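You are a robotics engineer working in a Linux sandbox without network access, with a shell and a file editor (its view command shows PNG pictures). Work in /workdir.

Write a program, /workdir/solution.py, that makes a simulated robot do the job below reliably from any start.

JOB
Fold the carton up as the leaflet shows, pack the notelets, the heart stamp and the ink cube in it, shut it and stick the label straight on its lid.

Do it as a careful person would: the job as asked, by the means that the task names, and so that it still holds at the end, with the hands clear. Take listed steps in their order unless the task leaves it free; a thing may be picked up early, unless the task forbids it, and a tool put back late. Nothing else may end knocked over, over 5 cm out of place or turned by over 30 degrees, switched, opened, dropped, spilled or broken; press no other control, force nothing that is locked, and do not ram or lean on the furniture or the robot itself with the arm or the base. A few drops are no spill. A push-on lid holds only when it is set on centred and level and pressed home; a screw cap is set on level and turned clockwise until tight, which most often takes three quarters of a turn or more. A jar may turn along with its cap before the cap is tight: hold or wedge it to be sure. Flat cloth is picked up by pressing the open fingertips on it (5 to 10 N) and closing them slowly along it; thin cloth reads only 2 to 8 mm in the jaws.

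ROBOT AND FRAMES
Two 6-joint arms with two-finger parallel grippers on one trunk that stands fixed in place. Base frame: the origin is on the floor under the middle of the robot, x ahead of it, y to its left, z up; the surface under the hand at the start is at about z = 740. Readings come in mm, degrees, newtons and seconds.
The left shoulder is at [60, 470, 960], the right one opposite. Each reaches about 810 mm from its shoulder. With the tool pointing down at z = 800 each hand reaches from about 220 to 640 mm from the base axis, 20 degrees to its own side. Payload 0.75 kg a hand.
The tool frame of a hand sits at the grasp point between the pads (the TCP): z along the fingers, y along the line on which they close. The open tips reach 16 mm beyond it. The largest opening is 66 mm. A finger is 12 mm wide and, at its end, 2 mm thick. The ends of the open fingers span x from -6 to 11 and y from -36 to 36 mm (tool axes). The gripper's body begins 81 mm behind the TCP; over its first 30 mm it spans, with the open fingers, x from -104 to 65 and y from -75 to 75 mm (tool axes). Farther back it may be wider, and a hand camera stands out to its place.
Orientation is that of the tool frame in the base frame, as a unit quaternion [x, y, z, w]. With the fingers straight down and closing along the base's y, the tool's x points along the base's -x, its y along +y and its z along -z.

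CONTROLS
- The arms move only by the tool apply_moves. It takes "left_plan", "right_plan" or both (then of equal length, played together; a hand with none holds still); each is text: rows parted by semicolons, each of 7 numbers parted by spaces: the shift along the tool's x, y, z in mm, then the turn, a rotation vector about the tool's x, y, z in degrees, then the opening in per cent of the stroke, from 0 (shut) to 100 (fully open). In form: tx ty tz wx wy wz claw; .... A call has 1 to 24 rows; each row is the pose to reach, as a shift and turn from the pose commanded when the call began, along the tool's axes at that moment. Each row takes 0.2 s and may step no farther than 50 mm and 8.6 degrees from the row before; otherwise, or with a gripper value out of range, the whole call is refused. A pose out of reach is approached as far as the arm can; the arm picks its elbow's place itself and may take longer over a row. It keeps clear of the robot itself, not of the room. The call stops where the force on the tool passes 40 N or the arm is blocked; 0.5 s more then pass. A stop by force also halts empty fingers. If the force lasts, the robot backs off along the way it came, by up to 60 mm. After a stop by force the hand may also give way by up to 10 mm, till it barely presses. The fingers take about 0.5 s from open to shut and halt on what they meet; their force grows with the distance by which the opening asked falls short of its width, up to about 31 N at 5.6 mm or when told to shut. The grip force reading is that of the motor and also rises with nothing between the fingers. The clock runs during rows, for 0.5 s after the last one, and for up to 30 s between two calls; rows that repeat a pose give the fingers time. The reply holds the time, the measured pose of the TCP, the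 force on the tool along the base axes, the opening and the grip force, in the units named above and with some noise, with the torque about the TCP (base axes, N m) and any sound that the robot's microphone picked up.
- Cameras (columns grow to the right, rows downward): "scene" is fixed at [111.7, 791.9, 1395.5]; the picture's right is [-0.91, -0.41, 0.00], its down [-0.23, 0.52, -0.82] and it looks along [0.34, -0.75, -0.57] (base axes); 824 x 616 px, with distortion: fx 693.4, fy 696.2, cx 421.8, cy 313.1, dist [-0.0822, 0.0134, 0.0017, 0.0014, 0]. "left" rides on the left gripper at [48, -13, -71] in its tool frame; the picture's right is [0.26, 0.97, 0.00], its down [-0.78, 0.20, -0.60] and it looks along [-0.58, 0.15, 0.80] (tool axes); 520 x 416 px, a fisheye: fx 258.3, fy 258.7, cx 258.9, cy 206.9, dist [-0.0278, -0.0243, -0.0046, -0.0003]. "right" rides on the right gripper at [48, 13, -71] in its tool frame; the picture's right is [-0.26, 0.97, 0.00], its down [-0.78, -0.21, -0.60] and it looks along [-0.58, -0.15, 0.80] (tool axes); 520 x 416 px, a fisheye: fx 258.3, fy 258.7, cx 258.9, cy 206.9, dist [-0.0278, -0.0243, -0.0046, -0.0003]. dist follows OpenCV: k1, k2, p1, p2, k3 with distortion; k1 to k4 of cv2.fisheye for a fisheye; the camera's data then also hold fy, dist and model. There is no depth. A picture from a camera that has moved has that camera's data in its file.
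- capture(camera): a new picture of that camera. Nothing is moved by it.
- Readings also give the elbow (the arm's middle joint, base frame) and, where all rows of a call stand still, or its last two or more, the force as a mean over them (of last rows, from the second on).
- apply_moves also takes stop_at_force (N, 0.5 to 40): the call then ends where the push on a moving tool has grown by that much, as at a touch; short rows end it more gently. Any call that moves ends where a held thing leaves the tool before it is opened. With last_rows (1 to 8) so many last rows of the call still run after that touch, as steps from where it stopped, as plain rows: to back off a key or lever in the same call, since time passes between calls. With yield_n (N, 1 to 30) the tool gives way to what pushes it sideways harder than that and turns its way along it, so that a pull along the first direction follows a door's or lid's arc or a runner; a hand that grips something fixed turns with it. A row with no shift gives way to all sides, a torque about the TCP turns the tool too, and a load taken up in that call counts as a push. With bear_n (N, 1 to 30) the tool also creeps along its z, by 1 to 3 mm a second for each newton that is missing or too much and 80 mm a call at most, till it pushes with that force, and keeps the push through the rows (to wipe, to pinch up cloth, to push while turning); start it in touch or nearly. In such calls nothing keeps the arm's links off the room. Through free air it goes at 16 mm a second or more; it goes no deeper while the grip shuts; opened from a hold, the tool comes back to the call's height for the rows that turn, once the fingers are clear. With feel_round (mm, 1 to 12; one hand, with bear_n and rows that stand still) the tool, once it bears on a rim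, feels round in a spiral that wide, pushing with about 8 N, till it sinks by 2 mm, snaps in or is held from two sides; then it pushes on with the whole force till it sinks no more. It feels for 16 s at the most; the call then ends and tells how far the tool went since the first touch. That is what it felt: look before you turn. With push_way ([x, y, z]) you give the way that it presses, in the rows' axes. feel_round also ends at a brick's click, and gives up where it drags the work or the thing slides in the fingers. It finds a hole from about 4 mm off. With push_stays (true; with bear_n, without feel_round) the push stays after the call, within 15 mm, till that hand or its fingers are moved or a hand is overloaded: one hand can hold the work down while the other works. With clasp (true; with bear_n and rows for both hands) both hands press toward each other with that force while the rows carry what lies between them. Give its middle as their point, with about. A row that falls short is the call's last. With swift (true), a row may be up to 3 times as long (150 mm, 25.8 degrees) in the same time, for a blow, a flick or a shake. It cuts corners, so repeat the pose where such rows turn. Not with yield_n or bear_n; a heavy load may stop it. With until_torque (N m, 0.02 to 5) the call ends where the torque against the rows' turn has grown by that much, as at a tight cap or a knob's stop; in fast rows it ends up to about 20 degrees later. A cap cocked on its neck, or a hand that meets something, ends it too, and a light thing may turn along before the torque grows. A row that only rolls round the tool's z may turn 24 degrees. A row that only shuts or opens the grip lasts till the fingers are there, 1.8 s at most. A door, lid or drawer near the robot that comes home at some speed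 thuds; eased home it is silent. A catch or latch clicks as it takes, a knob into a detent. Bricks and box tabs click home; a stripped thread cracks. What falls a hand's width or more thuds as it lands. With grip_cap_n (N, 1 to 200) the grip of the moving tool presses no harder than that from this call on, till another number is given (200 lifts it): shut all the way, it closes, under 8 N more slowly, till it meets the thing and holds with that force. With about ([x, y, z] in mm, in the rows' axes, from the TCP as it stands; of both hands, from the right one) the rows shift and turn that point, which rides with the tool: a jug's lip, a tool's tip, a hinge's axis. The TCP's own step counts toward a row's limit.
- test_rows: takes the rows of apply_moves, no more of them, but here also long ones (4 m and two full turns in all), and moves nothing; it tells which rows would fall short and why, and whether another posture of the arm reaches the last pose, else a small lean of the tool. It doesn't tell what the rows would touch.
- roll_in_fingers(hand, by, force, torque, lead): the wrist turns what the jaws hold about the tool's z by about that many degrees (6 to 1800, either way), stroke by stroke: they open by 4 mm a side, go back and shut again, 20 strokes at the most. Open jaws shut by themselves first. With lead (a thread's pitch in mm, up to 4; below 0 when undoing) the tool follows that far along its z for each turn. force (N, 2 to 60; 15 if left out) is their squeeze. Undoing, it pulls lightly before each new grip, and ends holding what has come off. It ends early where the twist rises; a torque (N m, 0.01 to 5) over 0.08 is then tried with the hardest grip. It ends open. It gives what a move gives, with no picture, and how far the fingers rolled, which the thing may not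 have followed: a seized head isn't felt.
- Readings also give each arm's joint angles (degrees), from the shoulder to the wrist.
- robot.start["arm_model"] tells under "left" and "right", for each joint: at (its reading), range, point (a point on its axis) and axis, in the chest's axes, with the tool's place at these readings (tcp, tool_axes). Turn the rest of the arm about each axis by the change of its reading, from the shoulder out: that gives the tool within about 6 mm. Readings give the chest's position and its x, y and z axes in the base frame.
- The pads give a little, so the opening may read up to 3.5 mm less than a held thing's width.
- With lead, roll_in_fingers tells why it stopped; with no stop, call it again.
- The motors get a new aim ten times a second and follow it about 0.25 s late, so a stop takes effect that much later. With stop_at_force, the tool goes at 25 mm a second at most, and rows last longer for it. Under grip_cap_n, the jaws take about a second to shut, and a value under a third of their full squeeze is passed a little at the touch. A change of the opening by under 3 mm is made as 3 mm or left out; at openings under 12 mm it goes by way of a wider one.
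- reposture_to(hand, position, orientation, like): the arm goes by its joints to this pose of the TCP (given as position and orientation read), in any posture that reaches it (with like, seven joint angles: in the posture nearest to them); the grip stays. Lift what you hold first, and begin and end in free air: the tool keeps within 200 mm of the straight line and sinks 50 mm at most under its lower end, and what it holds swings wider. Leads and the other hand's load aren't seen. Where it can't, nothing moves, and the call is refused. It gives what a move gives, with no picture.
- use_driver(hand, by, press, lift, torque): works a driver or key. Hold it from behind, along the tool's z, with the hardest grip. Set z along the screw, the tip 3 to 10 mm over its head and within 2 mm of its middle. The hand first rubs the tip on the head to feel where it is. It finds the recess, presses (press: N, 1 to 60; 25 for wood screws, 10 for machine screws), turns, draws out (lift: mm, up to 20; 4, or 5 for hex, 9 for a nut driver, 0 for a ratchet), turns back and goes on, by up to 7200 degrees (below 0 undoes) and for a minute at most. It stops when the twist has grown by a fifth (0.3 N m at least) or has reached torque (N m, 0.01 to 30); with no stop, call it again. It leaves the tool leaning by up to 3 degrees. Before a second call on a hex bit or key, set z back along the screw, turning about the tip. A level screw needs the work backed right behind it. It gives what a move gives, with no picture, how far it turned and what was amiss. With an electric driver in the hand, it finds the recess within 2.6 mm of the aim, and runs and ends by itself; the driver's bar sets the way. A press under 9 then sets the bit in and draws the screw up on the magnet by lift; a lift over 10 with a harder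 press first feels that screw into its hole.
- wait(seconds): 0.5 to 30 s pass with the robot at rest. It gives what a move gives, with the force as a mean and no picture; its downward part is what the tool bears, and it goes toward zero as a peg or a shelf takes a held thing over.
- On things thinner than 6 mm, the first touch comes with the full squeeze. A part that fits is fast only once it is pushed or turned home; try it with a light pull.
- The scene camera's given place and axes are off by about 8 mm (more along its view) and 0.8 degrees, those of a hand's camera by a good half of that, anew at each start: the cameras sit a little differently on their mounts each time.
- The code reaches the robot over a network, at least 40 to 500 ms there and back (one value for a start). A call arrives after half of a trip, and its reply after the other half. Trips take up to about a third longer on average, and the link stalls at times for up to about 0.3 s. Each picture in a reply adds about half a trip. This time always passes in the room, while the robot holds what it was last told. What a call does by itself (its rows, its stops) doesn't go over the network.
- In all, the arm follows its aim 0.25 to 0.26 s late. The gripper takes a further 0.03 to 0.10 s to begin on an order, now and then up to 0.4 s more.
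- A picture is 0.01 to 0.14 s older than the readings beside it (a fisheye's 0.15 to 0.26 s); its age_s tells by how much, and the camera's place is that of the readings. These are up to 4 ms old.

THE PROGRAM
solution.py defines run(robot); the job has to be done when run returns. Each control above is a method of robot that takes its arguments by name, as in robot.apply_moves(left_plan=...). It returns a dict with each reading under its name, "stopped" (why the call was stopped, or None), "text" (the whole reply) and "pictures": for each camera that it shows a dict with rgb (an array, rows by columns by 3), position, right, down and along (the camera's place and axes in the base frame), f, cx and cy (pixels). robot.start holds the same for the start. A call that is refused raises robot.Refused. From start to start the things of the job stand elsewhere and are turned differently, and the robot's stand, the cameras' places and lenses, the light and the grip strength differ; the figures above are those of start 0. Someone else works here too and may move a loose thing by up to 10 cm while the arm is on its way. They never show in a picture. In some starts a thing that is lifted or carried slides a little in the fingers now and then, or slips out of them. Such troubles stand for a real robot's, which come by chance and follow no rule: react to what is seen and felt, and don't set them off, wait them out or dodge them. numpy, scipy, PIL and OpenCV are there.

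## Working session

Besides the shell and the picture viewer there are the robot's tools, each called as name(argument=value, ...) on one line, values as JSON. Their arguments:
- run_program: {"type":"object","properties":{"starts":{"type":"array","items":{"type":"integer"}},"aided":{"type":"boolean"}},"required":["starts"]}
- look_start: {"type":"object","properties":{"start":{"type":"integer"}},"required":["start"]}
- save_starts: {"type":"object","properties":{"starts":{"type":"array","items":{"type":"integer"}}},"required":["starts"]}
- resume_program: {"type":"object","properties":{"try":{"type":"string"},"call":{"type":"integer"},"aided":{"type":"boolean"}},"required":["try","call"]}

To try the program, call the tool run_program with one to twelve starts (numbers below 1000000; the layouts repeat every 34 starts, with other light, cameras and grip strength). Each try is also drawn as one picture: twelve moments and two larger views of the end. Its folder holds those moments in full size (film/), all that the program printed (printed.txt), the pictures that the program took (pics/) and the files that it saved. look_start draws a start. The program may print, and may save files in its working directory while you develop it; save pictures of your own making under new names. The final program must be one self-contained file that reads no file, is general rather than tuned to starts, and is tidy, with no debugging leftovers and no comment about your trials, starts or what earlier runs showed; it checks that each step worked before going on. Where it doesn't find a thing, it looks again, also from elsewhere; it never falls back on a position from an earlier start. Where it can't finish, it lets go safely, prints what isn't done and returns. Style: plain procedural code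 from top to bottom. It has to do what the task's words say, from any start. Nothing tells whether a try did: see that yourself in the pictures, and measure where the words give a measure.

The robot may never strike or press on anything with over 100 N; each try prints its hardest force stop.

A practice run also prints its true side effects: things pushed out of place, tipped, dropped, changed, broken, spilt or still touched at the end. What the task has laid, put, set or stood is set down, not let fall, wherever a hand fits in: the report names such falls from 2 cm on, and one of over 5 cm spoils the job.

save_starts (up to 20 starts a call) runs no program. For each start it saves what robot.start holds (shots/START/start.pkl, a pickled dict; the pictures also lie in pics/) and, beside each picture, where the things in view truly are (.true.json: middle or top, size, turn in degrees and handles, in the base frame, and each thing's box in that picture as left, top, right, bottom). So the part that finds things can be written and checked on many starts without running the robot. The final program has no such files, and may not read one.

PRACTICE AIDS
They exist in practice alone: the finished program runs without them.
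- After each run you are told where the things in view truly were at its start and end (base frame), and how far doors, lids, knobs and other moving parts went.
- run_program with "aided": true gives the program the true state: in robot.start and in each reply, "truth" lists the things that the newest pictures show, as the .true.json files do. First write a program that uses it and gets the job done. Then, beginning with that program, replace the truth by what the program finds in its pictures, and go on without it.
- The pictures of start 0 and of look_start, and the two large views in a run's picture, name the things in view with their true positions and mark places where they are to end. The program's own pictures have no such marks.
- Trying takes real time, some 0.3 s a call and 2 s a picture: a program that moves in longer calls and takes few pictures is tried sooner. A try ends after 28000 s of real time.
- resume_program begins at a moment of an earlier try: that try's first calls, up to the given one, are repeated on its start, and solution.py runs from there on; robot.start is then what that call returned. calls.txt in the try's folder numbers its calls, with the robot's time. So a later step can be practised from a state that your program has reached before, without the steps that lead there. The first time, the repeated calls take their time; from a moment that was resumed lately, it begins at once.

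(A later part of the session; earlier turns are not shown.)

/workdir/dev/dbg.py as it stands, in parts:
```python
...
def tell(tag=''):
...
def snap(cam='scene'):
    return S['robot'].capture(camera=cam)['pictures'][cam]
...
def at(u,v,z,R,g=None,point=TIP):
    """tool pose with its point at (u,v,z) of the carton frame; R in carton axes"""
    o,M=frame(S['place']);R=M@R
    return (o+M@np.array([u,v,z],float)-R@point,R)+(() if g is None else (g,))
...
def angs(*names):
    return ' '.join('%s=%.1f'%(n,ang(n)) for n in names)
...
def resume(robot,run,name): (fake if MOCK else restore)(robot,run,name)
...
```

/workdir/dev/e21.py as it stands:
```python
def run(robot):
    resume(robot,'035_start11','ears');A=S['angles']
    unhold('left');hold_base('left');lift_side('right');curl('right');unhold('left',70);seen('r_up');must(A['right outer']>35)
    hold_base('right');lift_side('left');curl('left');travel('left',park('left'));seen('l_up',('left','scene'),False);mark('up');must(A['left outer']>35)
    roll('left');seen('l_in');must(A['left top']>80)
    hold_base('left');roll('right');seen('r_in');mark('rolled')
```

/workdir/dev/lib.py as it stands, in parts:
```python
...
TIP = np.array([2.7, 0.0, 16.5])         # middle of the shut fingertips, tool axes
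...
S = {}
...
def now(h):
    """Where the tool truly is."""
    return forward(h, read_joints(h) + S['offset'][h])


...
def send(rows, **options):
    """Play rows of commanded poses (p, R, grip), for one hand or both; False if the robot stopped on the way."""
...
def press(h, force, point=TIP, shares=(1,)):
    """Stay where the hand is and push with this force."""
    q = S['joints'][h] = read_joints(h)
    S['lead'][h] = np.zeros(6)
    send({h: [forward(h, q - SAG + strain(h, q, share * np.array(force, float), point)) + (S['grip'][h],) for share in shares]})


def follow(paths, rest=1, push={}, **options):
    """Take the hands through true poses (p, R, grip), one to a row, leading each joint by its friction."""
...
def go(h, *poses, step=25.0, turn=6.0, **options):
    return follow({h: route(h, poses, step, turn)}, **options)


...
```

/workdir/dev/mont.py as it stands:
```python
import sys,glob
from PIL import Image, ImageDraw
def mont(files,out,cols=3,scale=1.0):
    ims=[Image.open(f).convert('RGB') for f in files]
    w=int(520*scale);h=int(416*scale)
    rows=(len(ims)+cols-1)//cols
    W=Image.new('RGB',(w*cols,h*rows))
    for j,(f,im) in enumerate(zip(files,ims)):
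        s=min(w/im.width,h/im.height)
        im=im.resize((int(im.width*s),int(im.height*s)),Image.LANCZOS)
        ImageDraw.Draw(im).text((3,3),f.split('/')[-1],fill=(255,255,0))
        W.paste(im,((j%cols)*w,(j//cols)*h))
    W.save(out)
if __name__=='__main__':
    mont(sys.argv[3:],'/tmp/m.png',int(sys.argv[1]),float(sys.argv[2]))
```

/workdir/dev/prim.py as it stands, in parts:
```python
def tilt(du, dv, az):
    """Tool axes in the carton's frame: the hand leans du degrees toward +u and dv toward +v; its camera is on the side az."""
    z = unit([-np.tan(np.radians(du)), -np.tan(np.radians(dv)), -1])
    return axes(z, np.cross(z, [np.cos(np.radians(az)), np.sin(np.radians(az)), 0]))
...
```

```bash
cd /workdir/dev; cat safe.py dbg.py mock.py b log; ./b e21.py 11 5
```

```text
# ---------------------------------------------------------------- moving through free air

def body(h, q, grip):
    """Balls that fill the hand and the forearm, in the base frame."""
    p, R, _, joints = forward(h, q + S['offset'][h], True)
    balls = hand_balls(h, round(grip * 0.66))
    arm = [np.r_[joints[4] + (joints[2] - joints[4]) * k, 36] for k in np.linspace(0, 1, 8)]
    return np.vstack([np.c_[balls[:, :3] @ R.T + p, balls[:, 3]], arm])


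def surroundings(skip=()):
    """Points on the carton and on the things round it."""
    origin, M = frame(S['place'])
    poses = fold(S['angles'])
    points = [(SKIN[name] @ poses[name][0].T + poses[name][1]) @ M.T + origin for name in PANELS if name not in skip]
    return cKDTree(np.vstack(points + list(S['things'].values())))


def room(h, q, grip, tree):
    """How far the hand in this posture is from the nearest thing."""
    balls, others = body(h, q, grip), body(OTHER[h], S['joints'][OTHER[h]], S['grip'][OTHER[h]])
    centres, radii = balls[:, :3], balls[:, 3]
    stand = np.hypot(np.maximum(centres[:, 0] - 180, 0), np.maximum(centres[:, 2] - 833, 0))
    gaps = np.minimum.reduce([tree.query(centres)[0], stand, centres[:, 2] - TABLE, (cdist(centres, others[:, :3]) - others[:, 3]).min(1)])
    return (gaps - radii).min()


def posture(h, p, R):
    """The joint angles of the usual posture for a pose, or None if it is out of reach."""
    m = S['model'][h]
    d = p - 200 * R[:, 2] - m['point'][1]
    seed = np.array([abs(np.degrees(np.arctan2(d[1], d[0]))), 30, 80, 0, 60, 0.0])
    seed[5] = to_vec(forward(h, seed)[1].T @ R)[2] * np.sign(m['axis'][5] @ m['axes'][:, 2])
    q, miss = inverse(h, p, R, seed)
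    if q[4] < 0:
        q += [0, 0, 0, 180, -2 * q[4], 180]
    q[3:] = (q[3:] + 180) % 360 - 180
    q -= S['offset'][h]
    return q if miss < 1 and margin(h, q) > 1.5 else None


def swing(h, stops):
    """Joint angles, one set to a row, through the given ones."""
    rows = []
    for a, b in zip(stops, stops[1:]):
        (p0, R0), (p1, R1) = forward(h, a), forward(h, b)
        n = int(max(abs(b - a).max() / 7.5, np.linalg.norm(p1 - p0) / 42, np.linalg.norm(to_vec(R0.T @ R1)) / 7.5)) + 1
        rows += [a + (b - a) * t for t in np.arange(1, n + 1) / n]
    return rows


def travel(h, pose):
    """Take a hand to a pose by the shortest of several ways that keeps clear of things."""
    start, goal = S['joints'][h], posture(h, *pose[:2])
    if goal is None:
        raise Failed('the %s hand does not reach %s' % (h, np.round(pose[0])))
    grip = pose[2] if len(pose) > 2 else S['grip'][h]
    tree = surroundings()
    vias = []
    for q in (start, goal):
        p, R = forward(h, q + S['offset'][h])
        shifts = [[0, 0, 45], [0, 0, 100], [0, 0, 160], -50 * R[:, 2], [-25, -SIDE[h] * 70, 60], [-50, -SIDE[h] * 110, 130]]
        vias.append([[]] + [[v] for v in (posture(h, p + shift, R) for shift in shifts) if v is not None])
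    ways = sorted((swing(h, [start] + a + b + [goal]) for a in vias[0] for b in vias[1]), key=len)
    first, last = room(h, start, S['grip'][h], tree), room(h, goal, grip, tree)
    best = (-np.inf, None)
    for way in ways:
        spare = np.inf
        for i, q in enumerate(way):
            wanted = min(18, first + 3 * i, last + 3 * (len(way) - 1 - i))
            spare = min(spare, room(h, q, grip if i > 1 else S['grip'][h], tree) - wanted)
            if spare <= best[0]:
                break
        else:
            best = (spare, way)
        if best[0] > -2:
            break
    if best[0] < -4 or last < 4: print('   TRAVEL', h, 'spare %.0f first %.0f last %.0f' % (best[0], first, last))
    follow({h: [forward(h, q + S['offset'][h]) + (grip if i else S['grip'][h],) for i, q in enumerate(best[1] + [goal])]}, rest=0)

# ---------------------------------------------------------------- development aids
import pickle, os, copy
np.set_printoptions(precision=1, suppress=True, linewidth=220)
MOCK = False;TOLD={}
SHORT = {'front wall':'F','back wall':'B','lid':'lid','tuck flap':'tuck'}
for _n,_s in (('left','L'),('right','R')):
    for _k,_v in {'front ear':'fe','back ear':'be','outer wall':'out','wall top':'top','inner wall':'in','lid wing':'wing'}.items(): SHORT[f'{_n} {_k}']=_s+_v
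def true_place(truth):
    T={t['name']:t for t in truth}
    K={'carton':(0,0),'carton front wall':(0,-46),'carton back wall':(0,46),'carton left outer wall':(-75.7,0),'carton right outer wall':(75.7,0)}
    if all(abs(t['now'])<1 for t in truth if 'now' in t):
        K.update({'carton lid':(0,96),'carton tuck flap':(0,185.5)})
        for s,n in((1,'right'),(-1,'left')):
            for k,(u,v) in {'back ear':(73.4,71.4),'front ear':(73.4,-71.4),'inner wall':(130.6,0),'wall top':(125.7,0),'lid wing':(67.5,140)}.items(): K[f'carton {n} {k}']=(s*u,v)
    N=[n for n in T if n in K]
    if 'carton' not in T: return None
    if len(N)<3: return np.r_[T['carton']['centre'][:2],T['carton']['yaw']]
    A=np.array([K[n] for n in N],float);B=np.array([T[n].get('pivot',T[n]['centre'])[:2] for n in N])
    a=(A-A.mean(0))@[1,1j];b=(B-B.mean(0))@[1,1j];yaw=np.angle((b*a.conj()).sum())
    yaw=np.radians(T['carton']['yaw']+np.clip((np.degrees(yaw)-T['carton']['yaw']+180)%360-180,-.5,.5))
    c=B.mean(0)@[1,1j]-np.exp(1j*yaw)*(A.mean(0)@[1,1j])
    return np.array([c.real,c.imag,np.degrees(yaw)])
class Spy:
    def __init__(s,robot): s.r=robot;s.start=robot.start;s.Refused=robot.Refused;s.n=0;s.truth=robot.start.get('truth');s.log=[]
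    def __getattr__(s,name):
        f=getattr(s.r,name)
        def g(**kw):
            r=f(**kw);s.n+=1;s.truth=r.get('truth')
            s.log.append((s.n,name,kw,{k:v for k,v in r.items() if k not in('pictures','text')}))
            for k in r:
                if not k.startswith(('left_','right_','chest','left joints','right joints')) and k not in('stopped','text','time','truth','pictures','taken','stops so far'): print('   NOTE',s.n,k,r[k])
            return r
        return g
def tell(tag=''):
    t=S['robot'].truth or []
    s=' '.join('%s=%.0f'%(SHORT[x['name'][7:]],x['now']) for x in sorted(t,key=lambda x:x['name']) if 'now' in x and x['name'][7:] in SHORT and abs(x['now']-TOLD.get(x['name'],0))>=2 and [TOLD.update({x['name']:x['now']})])
    c=[x for x in t if x['name']=='carton']
    c='%s %.0f t%s'%(np.array(c[0]['centre']).astype(int),c[0]['yaw'],c[0]['tilt']) if c else ''
    o,M=frame(S['place']) if 'place' in S else (np.zeros(3),np.eye(3));hs=''
    for h in HANDS:
        p,R=now(h);pa,Ra=aim(h);tip=M.T@(p+R@TIP-o)
        if abs(read_joints(h)-S['joints'][h]).max()>4: hs+=' JOINTS %s %s'%(read_joints(h).round(),S['joints'][h].round())
        if tip[2]<100: hs+=' %s%s e%s w%.0f'%(h[0].upper(),tip,M.T@(p+R@TIP-pa-Ra@TIP),S['reply'][h+'_width'])
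    print('[%d] %s | %s | %s |%s'%(S['robot'].n,tag,s,c,hs));mark(S['robot'].n,True)
def snap(cam='scene'):
    return S['robot'].capture(camera=cam)['pictures'][cam]
def mark(name,quiet=False):
    st={k:v for k,v in S.items() if k not in('robot','reply')};st['n']=S['robot'].n
    st['reply']={k:v for k,v in S['reply'].items() if k!='pictures'}
    pickle.dump(st,open(f'mark_{name}.pkl','wb'))
    if not quiet: print('MARK',name,'call',S['robot'].n)
def restore(robot,run,name):
    st=pickle.load(open(f'/workdir/runs/{run}/mark_{name}.pkl','rb'))
    S.update(st);S['robot']=Spy(robot);S['robot'].n=st['n'];S.setdefault('things',{});true_things(int(run.split('start')[1]))
def at(u,v,z,R,g=None,point=TIP):
    """tool pose with its point at (u,v,z) of the carton frame; R in carton axes"""
    o,M=frame(S['place']);R=M@R
    return (o+M@np.array([u,v,z],float)-R@point,R)+(() if g is None else (g,))
def lean(du,dv,y=(-1,0,0)):
    """fingers pointing down, the hand leaning by du degrees toward +u and dv toward +v"""
    return axes([-np.tan(np.radians(du)),-np.tan(np.radians(dv)),-1],y)
def local(h,point=TIP):
    o,M=frame(S['place']);p,R=now(h);return M.T@(p+R@point-o)
def vec(u,v,z): return frame(S['place'])[1]@np.array([u,v,z],float)
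def retrue():
    p=true_place(S['robot'].truth)
    if p is not None: S['place']=p+S.get('bias',0)
def ang(name):
    for x in S['robot'].truth:
        if 'now' in x and SHORT.get(x['name'][7:])==name: return x['now']
    return np.nan
def quickcal(robot):
    begin(Spy(robot))
    S['place']=place=true_place(robot.start['truth'])
    pics=[]
    for h in HANDS:
        s=SIDE[h]
        if h=='left': go(OTHER[h],([300,s*330,1000],DOWN),step=45)
        for u,v,z,az,tilt,yaw in [(10,-10,110,0,10,0),(40,0,60,30,25,55),(30,0,60,-20,30,-50),(20,-10,60,60,35,10)]:
            l=np.array([-s*np.cos(np.radians(az)),np.sin(np.radians(az)),0])
            R=rot(np.cross([0,0,-1],l),tilt)@rot('z',90+s*yaw)@DOWN
            try: go(h,at(s*u,v,z,R),step=40,turn=8,rest=3)
            except Failed as e: print(e);continue
            pic=look(h)
            if MOCK: continue
            if track_blank(pic,place): pics.append(pic)
            else: print('lost')
        go(h,at(s*150,0,150,rot('z',90)@DOWN) if h=='right' else ([300,-s*300,1000],DOWN),step=40,turn=8)
    S['bias']=calibrate(pics,place,5)-place;retrue()
    mark('cal')
def clear(h,pose,tag,skip=()):
    if not MOCK: return
    if 'check' not in globals(): exec(open('/workdir/dev/view.py').read(),globals())
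    S['last']={k:S['joints'][k] for k in HANDS}
    o=OTHER[h];check(tag,{h:(pose[0],pose[1],pose[2] if len(pose)>2 else S['grip'][h]),o:aim(o)+(S['grip'][o],)},S['angles'],skip=list(skip)+['base'])
LONG={v:k.replace(' wall top',' top').replace(' lid wing',' wing').replace(' wall','').replace(' flap','') for k,v in SHORT.items()}
def trueangles(**guess):
    S['angles'].update({LONG[k]:v for k,v in guess.items()})
    if not MOCK:
        for x in S['robot'].truth:
            if 'now' in x and x['name'][7:] in SHORT: S['angles'][LONG[SHORT[x['name'][7:]]]]=x['now']
        retrue()
def angs(*names):
    return ' '.join('%s=%.1f'%(n,ang(n)) for n in names)
def resync(robot):
    """after a resume from a call without a mark"""
    S['reply']=robot.start
    for h in HANDS:
        S['joints'][h]=read_joints(h);S['lead'][h]=np.zeros(6);S['grip'][h]=min(100,robot.start[h+'_width']/.66)
def seen(tag,cams=('left','right','scene'),parked=True):
    """pictures for the tracker, with all the truth"""
    if parked: [travel(h,park(h)) for h in HANDS];wait(.5)
    T={};pics=[]
    for c in cams:
        if c=='scene': snap()
        else: pics.append({k:v for k,v in look(c).items() if k not in('pink','light')})
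        T.update({t['name']:t for t in S['robot'].truth})
    S['robot'].truth=list(T.values());trueangles()
    if not MOCK: pickle.dump(dict(pics=pics,truth=T,place=S['place'],angles=S['angles']),open('seen_%s.pkl'%tag,'wb'))
    tell(tag)

def box_points(c,size,yaw,step=12):
    g=np.stack(np.meshgrid(*[np.linspace(-a/2,a/2,int(a/step)+2) for a in size]),-1).reshape(-1,3)
    g=g[(abs(g)>=np.array(size)/2-1e-6).any(1)]
    return g@rot('z',yaw).T+c
def true_things(n):
    T=pickle.load(open('/workdir/dev/truth.pkl','rb'))[n%34]
    l=T['label'];c=np.r_[l['centre'][:2],TABLE+38]+48*rot('z',l['yaw']+90)[:,0]
    S['things']['feeder']=box_points(c,(120,118,76),l['yaw']);S['things']['label']=box_points(np.array(l['centre']),(48,70,1),l['yaw'])
    for k in('notelets','heart stamp','ink cube'): S['things'][k]=box_points(np.array(T[k]['centre']),T[k]['size'],T[k]['yaw'])
def fake(robot,run,name):
    """mock stand-in for a resume"""
    restore(robot,run,name);globals()['retrue']=lambda:0
    for h in HANDS:
        p,R=forward(h,S['joints'][h]);S['command'][h]=(p,R);S['trim'][h]*=0
        robot.state[h+'_position']=list(p);robot.state[h+'_orientation']=list(Rot.from_matrix(R).as_quat());robot.state[h+'_joint angles']=list(np.insert(S['joints'][h],2,0))
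    S['reply']=robot.state
def resume(robot,run,name): (fake if MOCK else restore)(robot,run,name)
def must(ok):
    if not MOCK and not ok: raise SystemExit
"""kinematic stand-in for the robot: catches code errors and reach problems"""
import sys,pickle,json,glob,os,importlib.util,numpy as np
from scipy.spatial.transform import Rotation as Rot
class Refused(Exception): pass
class Mock:
    Refused=Refused
    def __init__(s,n,mod):
        s.start=pickle.load(open(f'/workdir/shots/{n}/start.pkl','rb'));s.mod=mod
        T={}
        for f in glob.glob(f'/workdir/shots/{n}/pics/*.true.json'):
            j=json.load(open(f));j=j['things'] if isinstance(j,dict) and 'things' in j else j
            for t in j: T[t['name']]=t
        s.truth=list(T.values());s.start['truth']=s.truth
        s.state={k:v for k,v in s.start.items() if k not in('pictures','arm_model')};s.t=0;s.calls=0;s.margin={}
    def reply(s):
        s.calls+=1
        return dict(s.state,stopped=None,text='',truth=s.truth,time=s.t)
    def apply_moves(s,**kw):
        n=0
        for h in('left','right'):
            if h+'_plan' not in kw: continue
            rows=np.array([[float(v) for v in r.split()] for r in kw[h+'_plan'].split(';')]);n=len(rows)
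            assert 1<=n<=24
            p0=np.array(s.state[h+'_position']);R0=Rot.from_quat(s.state[h+'_orientation']);pp,RR=p0,R0
            q=np.array(s.state[h+'_joint angles'])[s.mod.JOINTS]
            for r in rows:
                p=p0+R0.apply(r[:3]);R=R0*Rot.from_rotvec(r[3:6],degrees=True)
                if np.linalg.norm(p-pp)>50.01 or np.degrees((RR.inv()*R).magnitude())>8.6: raise Refused('step')
                assert 0<=r[6]<=100
                pp,RR=p,R;q,miss=s.mod.inverse(h,p,R.as_matrix(),q)
            s.state[h+'_position']=list(p);s.state[h+'_orientation']=list(R.as_quat());s.state[h+'_width']=r[6]*.66
            s.state[h+'_joint angles']=list(np.insert(q,2,0))
        s.t+=n*.2+.8
        return s.reply()
    def wait(s,seconds): s.t+=seconds;return s.reply()
    def capture(s,camera):
        pic=dict(s.start['pictures'][camera])
        if camera!='scene':
            c,Rc=s.mod.S['given mount'][camera];p=np.array(s.state[camera+'_position']);R=Rot.from_quat(s.state[camera+'_orientation']).as_matrix()
            pic['position']=list(p+R@c);pic['right'],pic['down'],pic['along']=[list(v) for v in (R@Rc).T]
        s.t+=.4;s.calls+=1
        return dict(pictures={camera:pic},truth=s.truth)
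if __name__=='__main__':
    os.makedirs('/tmp/mock',exist_ok=True);os.chdir('/tmp/mock')
    for n in sys.argv[1:]:
        spec=importlib.util.spec_from_file_location('sol','/workdir/solution.py');mod=importlib.util.module_from_spec(spec);spec.loader.exec_module(mod)
        mod.MOCK=True;mod.strain=lambda *a:0;mod.STICK=mod.STICK*0;mod.SAG=mod.SAG*0
        m=Mock(n,mod);mod.run(m);print('start',n,'time %.0f calls %d'%(m.t,m.calls))
cd /workdir/dev; cat lib.py geo.py safe.py dbg.py prim.py prim2.py $1 > ../solution.py; python3 mock.py ${2:-11} 2>&1 | tail -${3:-1} | cut -c1-200
#!/bin/bash
# log RUN from to: the printed lines without the holder
sed 's/ [RL]\[-\?14[0-9]\.[^]]*\] e\[[^]]*\] w6[56]//; s/ [RL]\[ *-\?[12][0-9]\.[0-9]* *-[0-9.]* *[0-3]\.[0-9]* *\] e\[[^]]*\] w0//' /workdir/runs/$1/printed.txt | sed -n "${2:-1},${3:-999}p" | cut -c1-${4:-150}
0.1 4.49988
[376] open |  | [362  33 741] -90 t0 | L[-17.  -8.   4.] e[ 0. -0.  0.] w0 R[72.5 -8.4 66.4] e[-0. -0.  0.] w40
[385] r_in |  | [362  33 741] -90 t0 |
MARK rolled call 385
start 11 time 250 calls 154
```

resume_program(try="035_start11", call=231, aided=true)

```text
start 11: the program ran to its end; ended at 615 s after 113 calls; force stops 0; side effects: none; picture: runs/041_start11/film.png
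truly, at the start (base frame, mm): carton middle [362.0, 33.0, 741.0], turned -90.0 degrees; notelets middle [407.0, -319.0, 755.0], turned -87.0 degrees; carton inside top [366.0, 33.0, 742.0], turned -90.0 degrees; heart stamp middle [497.0, -330.0, 757.0], turned -98.0 degrees; ink cube middle [577.0, -316.0, 755.0], turned -85.0 degrees; label middle [378.0, 384.0, 815.0], turned -123.0 degrees; carton left outer wall middle [362.0, 134.0, 741.0], turned to -0.0 degrees (shut 90.0, open 0.0); carton left front ear middle [292.0, 126.0, 741.0], turned to -0.0 degrees (shut 90.0, open 0.0); carton left wall top middle [362.0, 162.0, 741.0], turned to -0.0 degrees (shut 90.0, open 0.0); carton front wall middle [291.0, 33.0, 741.0], turned to 0.0 degrees (shut 90.0, open 0.0); carton left inner wall middle [362.0, 188.0, 741.0], turned to -0.0 degrees (shut 90.0, open 0.0); carton left back ear middle [431.0, 126.0, 741.0], turned to 0.0 degrees (shut 90.0, open 0.0); carton back wall middle [433.0, 33.0, 741.0], turned to -0.0 degrees (shut 90.0, open 0.0); carton right front ear middle [292.0, -60.0, 741.0], turned to -0.0 degrees (shut 90.0, open 0.0); carton left lid wing middle [504.0, 119.0, 741.0], turned to 0.0 degrees (shut 90.0, open 0.0); carton right outer wall middle [362.0, -68.0, 741.0], turned to -0.0 degrees (shut 90.0, open 0.0)
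truly, at the end (base frame, mm): carton middle [348.0, 12.0, 741.0], turned -90.0 degrees; notelets middle [407.0, -319.0, 755.0], turned -87.0 degrees; carton inside top [352.0, 12.0, 742.0], turned -90.0 degrees; heart stamp middle [497.0, -330.0, 757.0], turned -98.0 degrees; ink cube middle [577.0, -316.0, 755.0], turned -85.0 degrees; label middle [378.0, 384.0, 815.0], turned -123.0 degrees; carton right inner wall middle [347.0, -115.0, 799.0], turned to 30.4 degrees (shut 90.0, open 0.0); carton right wall top middle [347.0, -104.0, 775.0], turned to -1.4 degrees (shut 90.0, open 0.0); carton left wall top middle [348.0, 119.0, 783.0], turned to 30.5 degrees (shut 90.0, open 0.0); carton right lid wing middle [424.0, -74.0, 827.0], turned to 4.1 degrees (shut 90.0, open 0.0); carton left lid wing middle [426.0, 97.0, 826.0], turned to -0.5 degrees (shut 90.0, open 0.0); carton left inner wall middle [348.0, 96.0, 794.0], turned to 77.4 degrees (shut 90.0, open 0.0); carton right outer wall middle [347.0, -83.0, 757.0], turned to 40.4 degrees (shut 90.0, open 0.0); carton left outer wall middle [348.0, 103.0, 761.0], turned to 51.9 degrees (shut 90.0, open 0.0); carton right front ear middle [319.0, -64.0, 766.0], turned to 84.1 degrees (shut 90.0, open 0.0); carton right back ear middle [374.0, -63.0, 765.0], turned to 86.5 degrees (shut 90.0, open 0.0)
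truly, parts that move: carton left outer wall turns from 90 (shut) to 0 (open) degrees: -0 at the start, -0.7 to 90.5 on the way, 51.9 at the end; carton left front ear turns from 90 (shut) to 0 (open) degrees: -0 at the start, -0 to 90.2 on the way, 84.2 at the end; carton left wall top turns from 90 (shut) to 0 (open) degrees: -0 at the start, -2.9 to 56.2 on the way, 30.5 at the end; carton front wall turns from 90 (shut) to 0 (open) degrees: 0 at the start, 0 to 88.1 on the way, 85.3 at the end; carton left inner wall turns from 90 (shut) to 0 (open) degrees: -0 at the start, -0 to 140.8 on the way, 77.4 at the end; carton left back ear turns from 90 (shut) to 0 (open) degrees: 0 at the start, 0 to 90.2 on the way, 86.8 at the end; carton back wall turns from 90 (shut) to 0 (open) degrees: -0 at the start, -0 to 92.3 on the way, 88.6 at the end; carton right front ear turns from 90 (shut) to 0 (open) degrees: -0 at the start, -0 to 90.1 on the way, 84.1 at the end
 30.8] e[-1.4  2.9  1.2] w30 R[20.6 -7.7  1.6] e[ 4.2 -0.  -3.3] w0
[297] back | Lin=69 Lout=2 Ltop=2 | [348  12 741] -90 t0 | L[-124.6    0.4   31. ] e[0.7 0.4 1.2] w30 R[20.7 -7.7  1.6] e[ 4.3 -0.  -3.3] w0
[299] shut | Lin=66 | [347  12 741] -90 t0 | L[-139.    -0.7   26.9] e[-0.1 -0.7  1.7] w1 R[20.7 -7.7  1.6] e[ 4.3 -0.  -3.3] w0
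[302] held | F=86 Lbe=90 Lfe=90 Lin=14 Lout=90 Ltop=-1 | [347  12 741] -90 t0 | L[-68.8   0.1  80.5] e[-1.9  0.1  0.2] w1 R[20.8 -7.8  1.6] e[ 4.4 -0.1 -3.3] w0
[306] free | Lfe=84 Lin=32 | [347  12 741] -90 t0 | L[-156.1    0.4   97.4] e[1.3 0.4 2.8] w20 R[20.8 -8.   1.6] e[ 4.4 -0.4 -3.3] w0
[309] l_up | Lbe=87 Lout=40 | [347  12 741] -90 t0 | R[20.5 -7.2  1.6] e[ 4.4 -0.4 -3.3] w0
MARK up call 309
[311] under |  | [347  12 741] -90 t0 | L[-163.2    0.4   41. ] e[1.6 0.4 2.3] w38 R[20.7 -7.4  1.4] e[ 4.6 -0.6 -3.5] w0
[313] peg [64. 25.] | Lin=42 Lout=58 | [347  12 741] -90 t0 | L[-117.2    2.3   71. ] e[0.5 2.3 5.7] w38 R[20.7 -7.4  1.4] e[ 4.6 -0.6 -3.5] w0
[315] peg [70. 65.] | Lin=64 Lout=68 Ltop=4 | [347  12 741] -90 t0 | L[-91.9   0.6  63.3] e[0.1 0.6 2.4] w38 R[20.8 -7.5  1.4] e[ 4.7 -0.6 -3.5] w0
[317] peg [80. 92.] | Lfe=88 Lin=82 Lout=79 Ltop=6 | [347  12 741] -90 t0 | L[-73.7   1.   52.9] e[0.1 1.  3.3] w38 R[20.8 -7.5  1.4] e[ 4.7 -0.6 -3.5] w0
[319] peg [ 90. 115.] | Lbe=90 Lfe=90 Lin=99 Lout=90 Ltop=10 | [347  12 741] -90 t0 | L[-61.5   1.8  40.6] e[-1.3  1.8  3.7] w32 R[20.8 -7.5  1.4] e[ 4.7 -0.6 -3.5] w0
[321] peg [ 90. 145.] | Lin=132 | [347  12 741] -90 t0 | L[-64.4   3.2  26.6] e[-0.7  3.2  3.6] w25 R[21.1 -7.4  1.4] e[ 5.  -0.5 -3.5] w0
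[323] peg [ 90. 165.] | Lin=141 Ltop=14 | [347  12 741] -90 t0 | L[-67.9   2.7  22.1] e[2.1 2.7 5.2] w18 R[21.1 -7.4  1.4] e[ 5.  -0.5 -3.5] w0
[325] upright | Lin=132 Ltop=36 | [347  11 741] -90 t0 | L[-70.3   0.1  19.7] e[2.2 0.1 2.7] w12 R[21.2 -7.2  1.4] e[ 5.1 -0.4 -3.5] w0
[327] shut | Lin=126 Ltop=54 | [347  11 741] -90 t0 | L[-72.8   0.8  19.4] e[-0.3  0.8  2.4] w5 R[21.5 -7.   1.5] e[ 5.4 -0.1 -3.4] w0
7.4 5.4
[329] slid |  | [347  11 741] -90 t0 | L[-73.1   0.8  13.9] e[-0.3  0.1  0.5] w6 R[21.5 -7.   1.5] e[ 5.4 -0.1 -3.4] w0
8.0 5.8
[331] slid | Ltop=56 | [347  11 741] -90 t0 | L[-73.3  -0.5   4.5] e[-0.5 -1.2 -4.9] w6 R[21.4 -7.1  1.5] e[ 5.3 -0.2 -3.4] w0
8.8 5.8
[335] open | Lbe=87 Lfe=84 Lin=78 Lout=52 Ltop=30 | [347  11 741] -90 t0 | L[-73.5  -8.   63.2] e[-1.3  1.4 -0.6] w40 R[21.4 -7.1  1.5] e[ 5.3 -0.2 -3.4] w0
[344] l_in |  | [348  12 741] -90 t0 |
```

```bash
cd /workdir; dev/log 041_start11 1 40; ls runs/041_start11/pics | tail -30 | tr '\n' ' '; grep -n -B12 -A6 "click" runs/029_start11/printed.txt | cut -c1-170
```

```text
[239] holding | B=87 F=88 Lbe=87 Lfe=84 lid=-34 Rbe=87 Rfe=84 | [348  13 741] -90 t0 |
closed out [180.1   1.2  -0.8] in [123.7   1.4   0.6] w 56.4 gf 8.8 [1.3, 1.0]
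roll out [173.8   1.3  24.7] in [126.    3.5   1.1] w 53.4 gf 7.8 [9.9, 22.4]
[247] pinched | B=90 Rin=9 Rwing=4 | [348  13 741] -90 t0 | R[152.6   1.3  91. ] e[0.7 0.1 1.1] w66
[251] curled | Rin=32 Rout=10 Rtop=12 | [348  14 741] -90 t0 | R[138.9   1.   36.7] e[2.4 1.  0.1] w30
[253] over | Rin=108 | [348  14 741] -90 t0 | R[100.8   2.1  30.9] e[1.3 2.1 1.2] w30
[256] back | Rin=64 Rout=3 Rtop=2 | [348  14 741] -90 t0 | R[125.8  -0.8  30.7] e[ 0.4 -0.8  0.9] w30
[258] shut |  | [348  14 741] -90 t0 | R[137.8  -1.6  26.2] e[-1.  -1.6  1. ] w1
   NOTE 259 right hand out of reach, approached as far as the arm can row 19 (row 19: the arm would meet the other arm; short by 3.0 mm and 1.0 degree
HALT right None [('right hand out of reach, approached as far as the arm can', 'row 19 (row 19: the arm would meet the other arm; short by 3.0 mm and 
[261] held | Rbe=90 Rfe=90 Rin=14 Rout=90 Rtop=-2 | [348  13 741] -90 t0 | R[69.2 -4.  78.9] e[-0.3  0.1  0. ] w1
[265] free | Rbe=87 Rfe=84 Rin=30 | [348  13 741] -90 t0 | R[154.5   0.7  98.6] e[-2.9  0.7  4. ] w20
[274] r_up | Rout=40 | [348  13 741] -90 t0 |
[280] holding | lid=-40 | [348  13 741] -90 t0 |
closed out [-181.1    1.6   -1.7] in [-126.     1.3   -0.2] w 55.1 gf 8.4 [0.8, 0.2]
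roll out [-174.9    1.9   23.6] in [-128.4    2.8    0.5] w 52.0 gf 8.5 [3.7, 27.0]
[288] pinched | Lin=11 | [348  12 741] -90 t0 | L[-153.9   -0.3   89.7] e[0.4 0.7 0.7] w66
[292] curled | Lin=30 Lout=12 Ltop=13 | [348  12 741] -90 t0 | L[-137.7    1.5   38. ] e[-1.3  1.5  1.4] w30
[294] over | Lin=109 Lout=8 | [348  12 741] -90 t0 | L[-100.8    2.9   30.8] e[-1.4  2.9  1.2] w30
[297] back | Lin=69 Lout=2 Ltop=2 | [348  12 741] -90 t0 | L[-124.6    0.4   31. ] e[0.7 0.4 1.2] w30
[299] shut | Lin=66 | [347  12 741] -90 t0 | L[-139.    -0.7   26.9] e[-0.1 -0.7  1.7] w1
[302] held | F=86 Lbe=90 Lfe=90 Lin=14 Lout=90 Ltop=-1 | [347  12 741] -90 t0 | L[-68.8   0.1  80.5] e[-1.9  0.1  0.2] w1
[306] free | Lfe=84 Lin=32 | [347  12 741] -90 t0 | L[-156.1    0.4   97.4] e[1.3 0.4 2.8] w20
[309] l_up | Lbe=87 Lout=40 | [347  12 741] -90 t0 |
MARK up call 309
[311] under |  | [347  12 741] -90 t0 | L[-163.2    0.4   41. ] e[1.6 0.4 2.3] w38
[313] peg [64. 25.] | Lin=42 Lout=58 | [347  12 741] -90 t0 | L[-117.2    2.3   71. ] e[0.5 2.3 5.7] w38
[315] peg [70. 65.] | Lin=64 Lout=68 Ltop=4 | [347  12 741] -90 t0 | L[-91.9   0.6  63.3] e[0.1 0.6 2.4] w38
[317] peg [80. 92.] | Lfe=88 Lin=82 Lout=79 Ltop=6 | [347  12 741] -90 t0 | L[-73.7   1.   52.9] e[0.1 1.  3.3] w38
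[319] peg [ 90. 115.] | Lbe=90 Lfe=90 Lin=99 Lout=90 Ltop=10 | [347  12 741] -90 t0 | L[-61.5   1.8  40.6] e[-1.3  1.8  3.7] w32
[321] peg [ 90. 145.] | Lin=132 | [347  12 741] -90 t0 | L[-64.4   3.2  26.6] e[-0.7  3.2  3.6] w25
[323] peg [ 90. 165.] | Lin=141 Ltop=14 | [347  12 741] -90 t0 | L[-67.9   2.7  22.1] e[2.1 2.7 5.2] w18
[325] upright | Lin=132 Ltop=36 | [347  11 741] -90 t0 | L[-70.3   0.1  19.7] e[2.2 0.1 2.7] w12
[327] shut | Lin=126 Ltop=54 | [347  11 741] -90 t0 | L[-72.8   0.8  19.4] e[-0.3  0.8  2.4] w5
7.4 5.4
[329] slid |  | [347  11 741] -90 t0 | L[-73.1   0.8  13.9] e[-0.3  0.1  0.5] w6
8.0 5.8
[331] slid | Ltop=56 | [347  11 741] -90 t0 | L[-73.3  -0.5   4.5] e[-0.5 -1.2 -4.9] w6
8.8 5.8
[335] open | Lbe=87 Lfe=84 Lin=78 Lout=52 Ltop=30 | [347  11 741] -90 t0 | L[-73.5  -8.   63.2] e[-1.3  1.4 -0.6] w40
358_scene.json 358_scene.png 362_left.json 362_left.png 364_left.json 364_left.png 366_left.json 366_left.png 368_left.json 368_left.png 370_left.json 370_left.png 372_left.json 372_left.png 374_left.json 374_left.png 376_left.json 376_left.png 378_left.json 378_left.png 380_left.json 380_left.png 384_left.json 384_left.png 392_left.json 392_left.png 393_right.json 393_right.png 394_scene.json 394_scene.png 1-[239] slid | Lbe=65 Lfe=69 Rbe=90 Rfe=90 Rin=96 Rout=90 Rtop=85 | [369   9 741] -88 t0 | L[-87.   22.5  26.6] e[-3.5  0.2 -0.1] w1 R[73.  10.9 18.5] e[0.7 1.2 8.2] w7
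2-      Rout=90.1 Rtop=85.1 Rin=95.5 gf 19.6
3:   NOTE 240 heard click
4-[241] slid | Rin=92 Rtop=88 | [369   9 741] -88 t0 | L[-87.   22.6  26.6] e[-3.5  0.3 -0.1] w1 R[73.1 11.5 12.5] e[0.8 1.8 6.2] w7
5-      Rout=89.4 Rtop=88.2 Rin=92.4 gf 19.8
6-[244] open |  | [370   9 742] -88 t1 | L[-86.9  22.5  26.7] e[-3.5  0.2  0. ] w1 R[73.7 11.5 13.1] e[ 0.6 -0.   0.5] w13
7-      Rout=89.3 Rtop=86.7 Rin=92.4 gf 0.1
8-[246] open |  | [370   9 742] -87 t2 | L[-86.9  22.5  26.7] e[-3.5  0.2  0. ] w1 R[73.3 12.6 13.1] e[0.2 1.1 0.6] w40
9-      Rout=89.3 Rtop=86.7 Rin=92.4 gf 0.0
```

```bash
cd /workdir; cd runs/041_start11/pics; python3 /workdir/dev/mont.py 3 0.9 370_left.png 372_left.png 374_left.png 376_left.png 378_left.png 380_left.png; cd /workdir; dev/log 028_start11 | tail -12 | cut -c1-170; cat dev/e15.py dev/e16.py
```

```text
      Rout=89.1 Rtop=79.9 Rin=92.0 F=nan B=nan Rfe=88.9 Rbe=89.2 gf 2.9
[236] cap 4 |  | [369   8 741] -88 t0 | L[-86.   21.9  26.5] e[-2.6 -0.5 -0.2] w1 R[72.3  9.7 20.4] e[-0.7  9.7  7.4] w13
      Rout=89.1 Rtop=79.8 Rin=92.2 F=nan B=nan Rfe=88.9 Rbe=89.2 gf 3.1
MARK cap4 call 236
[238] slid | Rin=97 Rtop=77 | [369   9 741] -88 t0 | L[-86.2  22.   26.5] e[-2.7 -0.4 -0.2] w1 R[72.  10.4 14. ] e[-0.3  0.7 -0.3] w12
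      Rout=89.2 Rtop=77.2 Rin=96.6 F=nan B=nan Rfe=89.0 Rbe=89.3 gf 3.0
[240] cap 10 | Rin=104 | [369   9 741] -88 t0 | L[-86.2  22.   26.6] e[-2.7 -0.4 -0.1] w1 R[74.  10.2 11. ] e[ 1.8  0.5 -3.4] w8
      Rout=89.6 Rtop=76.5 Rin=103.9 F=nan B=nan Rfe=89.2 Rbe=89.3 gf 8.7
[242] slid | Rin=99 Rtop=82 | [369   9 741] -88 t0 | L[-86.2  21.9  26.6] e[-2.7 -0.5 -0.1] w1 R[74.   9.9  9. ] e[ 1.7  0.2 -2.4] w8
      Rout=89.5 Rtop=81.6 Rin=98.9 F=nan B=nan Rfe=89.2 Rbe=89.3 gf 9.9
[243]  |  | [369   9 741] -88 t0 | L[-86.2  21.9  26.6] e[-2.7 -0.5 -0.1] w1 R[74.   9.9  9. ] e[ 1.7  0.2 -2.4] w8
F=nan B=nan
def run(robot):
    restore(robot,'028_start11','cap4')
    h='right';s=1
    def st(tag):
        snap(h);tell(tag);print('     ',angs('Rout','Rtop','Rin'),'gf',S['reply'][h+'_grip_force'])
    p,R=now(h)
    send({h:[S['command'][h]+(0,)]*5},grip_cap_n=10)
    follow({h:[(p-[0,0,d],R,0) for d in (2,4,6,8,9,10)]},push={h:([0,0,-12],TIP)});st('slid')
    follow({h:[(p-[0,0,d],R,0) for d in (11,12,13,14)]},push={h:([0,0,-20],TIP)});st('slid')
    press(h,[0,0,0]);send({h:[S['command'][h]+(20,)]*5});st('open')
    send({h:[S['command'][h]+(60,)]*5});st('open')
def run(robot):
    if MOCK: quickcal(robot);S['place']=np.array([370,9,-87.]);globals()['retrue']=lambda:0;S['angles']={};trueangles(F=65,B=84,Lfe=69,Lbe=69,Rfe=89,Rbe=89,Rout=89,Rtop=88,Rin=92)
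    else: restore(robot,'029_start11',246)
    let_go('right',70,60);travel(right=park('right'))
    let_go('left');travel(left=park('left'));snap('left');tell('free');print(angs('F','B','Rtop'));trueangles()
    upright('left',-1,[72,80,88,96]);snap('left');snap('right');tell('');print(angs('F','B','Rtop'))
    let_go('left');snap('left');tell('free');print(angs('F','B','Rtop'));wait(5);travel(left=park('left'));snap('left');tell('');print(angs('F','B','Rtop'));snap()
```

View /tmp/m.png

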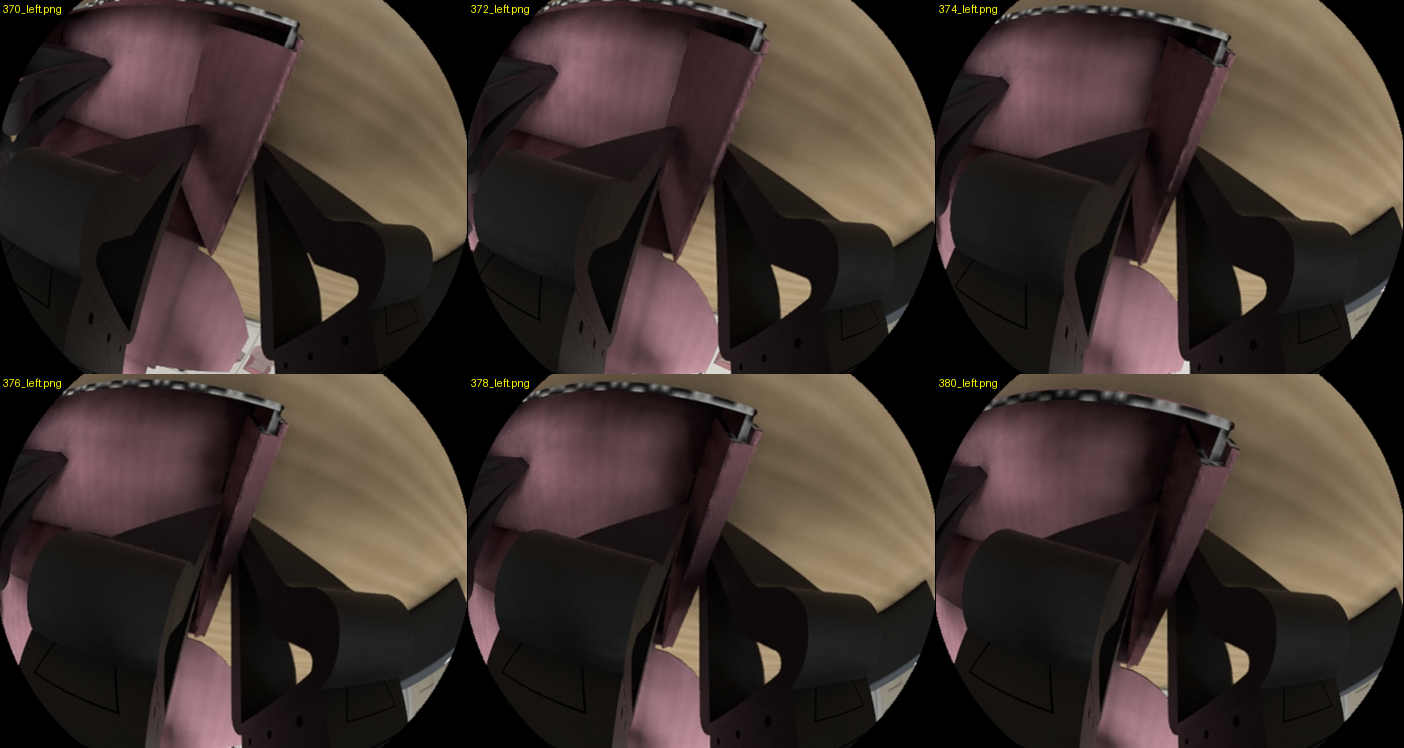

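```bash
cd /workdir/dev; cat > e22.py <<'E'
def run(robot):
    resume(robot,'041_start11',327);A=S['angles'];h='left';s=-1
    def st(tag): snap(h);tell(tag);print('     ',angs('Lout','Ltop','Lin'),'gf',S['reply'][h+'_grip_force'],S['reply'][h+'_width'],S['reply'][h+'_ft_force'])
    R=tilt(0,-8,-90)
    for w in (3.3,2.3,0):
        go(h,at(s*73,0,30,R,10/.66),step=4,rest=1);st('up')
        send({h:[S['command'][h]+(w/.66,)]*4});st('shut')
        p,Rn=now(h)
        for F,ds in((10,(2,4,5,6)),(18,(7,8,9,10)),(24,(11,12,13,14))):
            follow({h:[(p-[0,0,d],Rn,w/.66) for d in ds]},push={h:([0,0,-F],TIP)});st('slid')
        press(h,[0,0,0]);send({h:[S['command'][h]+(10/.66,)]*3});st('eased')
E
./b e22.py 11 2
```

```text
      Lout=-0.0 Ltop=-0.0 Lin=-0.0 gf 0.0 10.00032 [-0.1, -0.1, 0.9]
start 11 time 41 calls 39
```

resume_program(try="041_start11", call=327, aided=true)

```text
start 11: the program ran to its end; ended at 626 s after 39 calls; force stops 1, the hardest at 42 N; side effects: stationery box is still touched; stationery box left side is still touched; stationery box left inner is still touched; picture: runs/042_start11/film.png
truly, at the start (base frame, mm): carton middle [362.0, 33.0, 741.0], turned -90.0 degrees; notelets middle [407.0, -319.0, 755.0], turned -87.0 degrees; carton inside top [366.0, 33.0, 742.0], turned -90.0 degrees; heart stamp middle [497.0, -330.0, 757.0], turned -98.0 degrees; ink cube middle [577.0, -316.0, 755.0], turned -85.0 degrees; label middle [378.0, 384.0, 815.0], turned -123.0 degrees; carton left outer wall middle [362.0, 134.0, 741.0], turned to -0.0 degrees (shut 90.0, open 0.0); carton left front ear middle [292.0, 126.0, 741.0], turned to -0.0 degrees (shut 90.0, open 0.0); carton left wall top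 middle [362.0, 162.0, 741.0], turned to -0.0 degrees (shut 90.0, open 0.0); carton front wall middle [291.0, 33.0, 741.0], turned to 0.0 degrees (shut 90.0, open 0.0); carton left inner wall middle [362.0, 188.0, 741.0], turned to -0.0 degrees (shut 90.0, open 0.0); carton left back ear middle [431.0, 126.0, 741.0], turned to 0.0 degrees (shut 90.0, open 0.0); carton back wall middle [433.0, 33.0, 741.0], turned to -0.0 degrees (shut 90.0, open 0.0); carton right front ear middle [292.0, -60.0, 741.0], turned to -0.0 degrees (shut 90.0, open 0.0); carton left lid wing middle [504.0, 119.0, 741.0], turned to 0.0 degrees (shut 90.0, open 0.0); carton right outer wall middle [362.0, -68.0, 741.0], turned to -0.0 degrees (shut 90.0, open 0.0)
truly, at the end (base frame, mm): carton middle [348.0, 11.0, 741.0], turned -91.0 degrees; notelets middle [407.0, -319.0, 755.0], turned -87.0 degrees; carton inside top [352.0, 11.0, 742.0], turned -91.0 degrees; heart stamp middle [497.0, -330.0, 757.0], turned -98.0 degrees; ink cube middle [577.0, -316.0, 755.0], turned -85.0 degrees; label middle [378.0, 384.0, 815.0], turned -123.0 degrees; carton left wall top middle [349.0, 85.0, 793.0], turned to 47.7 degrees (shut 90.0, open 0.0); carton left inner wall middle [349.0, 80.0, 770.0], turned to 123.9 degrees (shut 90.0, open 0.0); carton left outer wall middle [349.0, 87.0, 766.0], turned to 90.1 degrees (shut 90.0, open 0.0); carton left front ear middle [321.0, 85.0, 766.0], turned to 89.6 degrees (shut 90.0, open 0.0); carton left back ear middle [376.0, 84.0, 765.0], turned to 89.5 degrees (shut 90.0, open 0.0); carton front wall middle [300.0, 12.0, 765.0], turned to 85.5 degrees (shut 90.0, open 0.0); carton right front ear middle [319.0, -64.0, 766.0], turned to 84.1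 degrees (shut 90.0, open 0.0); carton right back ear middle [374.0, -64.0, 765.0], turned to 86.5 degrees (shut 90.0, open 0.0); carton back wall middle [394.0, 10.0, 766.0], turned to 88.9 degrees (shut 90.0, open 0.0); carton right outer wall middle [347.0, -84.0, 757.0], turned to 40.5 degrees (shut 90.0, open 0.0)
truly, parts that move: carton left outer wall turns from 90 (shut) to 0 (open) degrees: -0 at the start, -0.7 to 90.5 on the way, 90.1 at the end; carton left front ear turns from 90 (shut) to 0 (open) degrees: -0 at the start, -0 to 90 on the way, 89.6 at the end; carton left wall top turns from 90 (shut) to 0 (open) degrees: -0 at the start, -2.9 to 58.7 on the way, 47.7 at the end; carton front wall turns from 90 (shut) to 0 (open) degrees: 0 at the start, 0 to 88.1 on the way, 85.5 at the end; carton left inner wall turns from 90 (shut) to 0 (open) degrees: -0 at the start, -0 to 140.8 on the way, 123.9 at the end; carton left back ear turns from 90 (shut) to 0 (open) degrees: 0 at the start, 0 to 90.2 on the way, 89.5 at the end; carton back wall turns from 90 (shut) to 0 (open) degrees: -0 at the start, -0 to 92.3 on the way, 88.9 at the end; carton right front ear turns from 90 (shut) to 0 (open) degrees: -0 at the start, -0 to 90.1 on the way, 84.1 at the end
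.2 10.5 [6.5, -10.4, -5.3]
[344] shut | Ltop=53 | [348  11 741] -90 t0 | L[-72.9  -1.7  29.9] e[ 0.1 -1.7 -0.1] w5 R[21.4 -7.1  1.3] e[ 5.3 -0.3 -3.6] w0
      Lout=90.5 Ltop=53.0 Lin=126.4 gf 17.2 5.1 [6.6, -9.8, -2.0]
[346] slid | Lin=124 Ltop=55 | [348  11 741] -90 t0 | L[-72.9  -1.4  29.3] e[0.  0.3 5.4] w5 R[21.5 -6.9  1.2] e[ 5.4 -0.1 -3.7] w0
      Lout=90.5 Ltop=55.0 Lin=124.5 gf 17.3 5.1 [-1.4, 1.5, 23.6]
[348] slid |  | [348  11 741] -90 t0 | L[-73.2  -1.7  23.8] e[-0.3 -0.1  3.9] w5 R[21.3 -6.9  1.2] e[ 5.2 -0.1 -3.7] w0
      Lout=90.4 Ltop=56.3 Lin=123.3 gf 17.9 5.4 [-1.9, 2.1, 23.2]
[350] slid | Lin=122 Ltop=58 | [348  11 741] -90 t0 | L[-73.3  -2.4  16.5] e[-0.4 -0.8  0.6] w5 R[21.3 -7.   1.2] e[ 5.2 -0.2 -3.7] w0
      Lout=90.3 Ltop=58.1 Lin=121.6 gf 18.8 5.4 [4.1, -5.0, 25.1]
[353] eased | Lin=124 Ltop=52 | [348  11 741] -90 t0 | L[-73.   -2.7  16.1] e[ 0.3 -0.3 -0.4] w10 R[21.4 -7.1  1.3] e[ 5.3 -0.3 -3.6] w0
      Lout=90.3 Ltop=51.9 Lin=123.7 gf 0.3 10.5 [4.9, -5.8, -2.8]
[355] up | Ltop=44 | [348  11 741] -90 t0 | L[-71.   -1.8  30.2] e[ 2.  -1.8  0.2] w10 R[21.4 -7.1  1.3] e[ 5.3 -0.3 -3.6] w0
      Lout=89.9 Ltop=44.0 Lin=123.4 gf 0.8 10.5 [0.0, -0.1, 0.4]
[357] shut | Lin=127 Ltop=52 | [348  11 741] -91 t0 | L[-72.3  -0.9  30.4] e[ 0.7 -0.9  0.4] w5 R[21.6 -6.9  1.4] e[ 5.5 -0.1 -3.5] w0
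      Lout=90.5 Ltop=52.0 Lin=127.3 gf 33.2 4.8 [1.8, -3.5, -2.8]
[359] slid |  | [348  11 741] -91 t0 | L[-72.2  -0.7  30. ] e[0.  0.3 5.6] w5 R[21.7 -6.7  1.2] e[ 5.6  0.2 -3.7] w0
      Lout=90.5 Ltop=53.3 Lin=126.1 gf 32.6 4.8 [-4.6, 5.5, 23.6]
[361] slid | Lin=125 Ltop=54 | [348  11 741] -91 t0 | L[-72.1  -0.4  29.9] e[0.1 0.6 9.5] w5 R[21.9 -6.3  1.4] e[ 5.8  0.5 -3.5] w0
      Lout=90.5 Ltop=54.4 Lin=125.1 gf 32.9 4.8 [-4.9, 6.5, 36.2]
   NOTE 362 stopped in row 3 (left hand) the force on the tool passed its limit at 42 N (the readings are from after the stop); the commanded pose is now the measured one
HALT left stopped in row 3 (left hand): the force on the tool passed its limit at 42 N (the readings are from after the stop); the commanded pose is now the measured one []
[363] slid |  | [348  11 741] -91 t0 | L[-72.3  -1.   29.7] e[ 0. -0. -0.] w5 R[22.1 -6.5  1.9] e[ 6.   0.3 -3. ] w0
      Lout=90.5 Ltop=54.9 Lin=124.6 gf 33.1 4.8 [-1.6, 1.5, 1.7]
[366] eased | Ltop=48 | [348  11 741] -91 t0 | L[-72.1  -1.3  29.8] e[ 0.2 -0.3  0.1] w10 R[21.8 -7.2  2.2] e[ 5.7 -0.4 -2.7] w0
      Lout=90.1 Ltop=47.7 Lin=124.0 gf 0.6 9.9 [-0.7, 0.5, 0.0]
```

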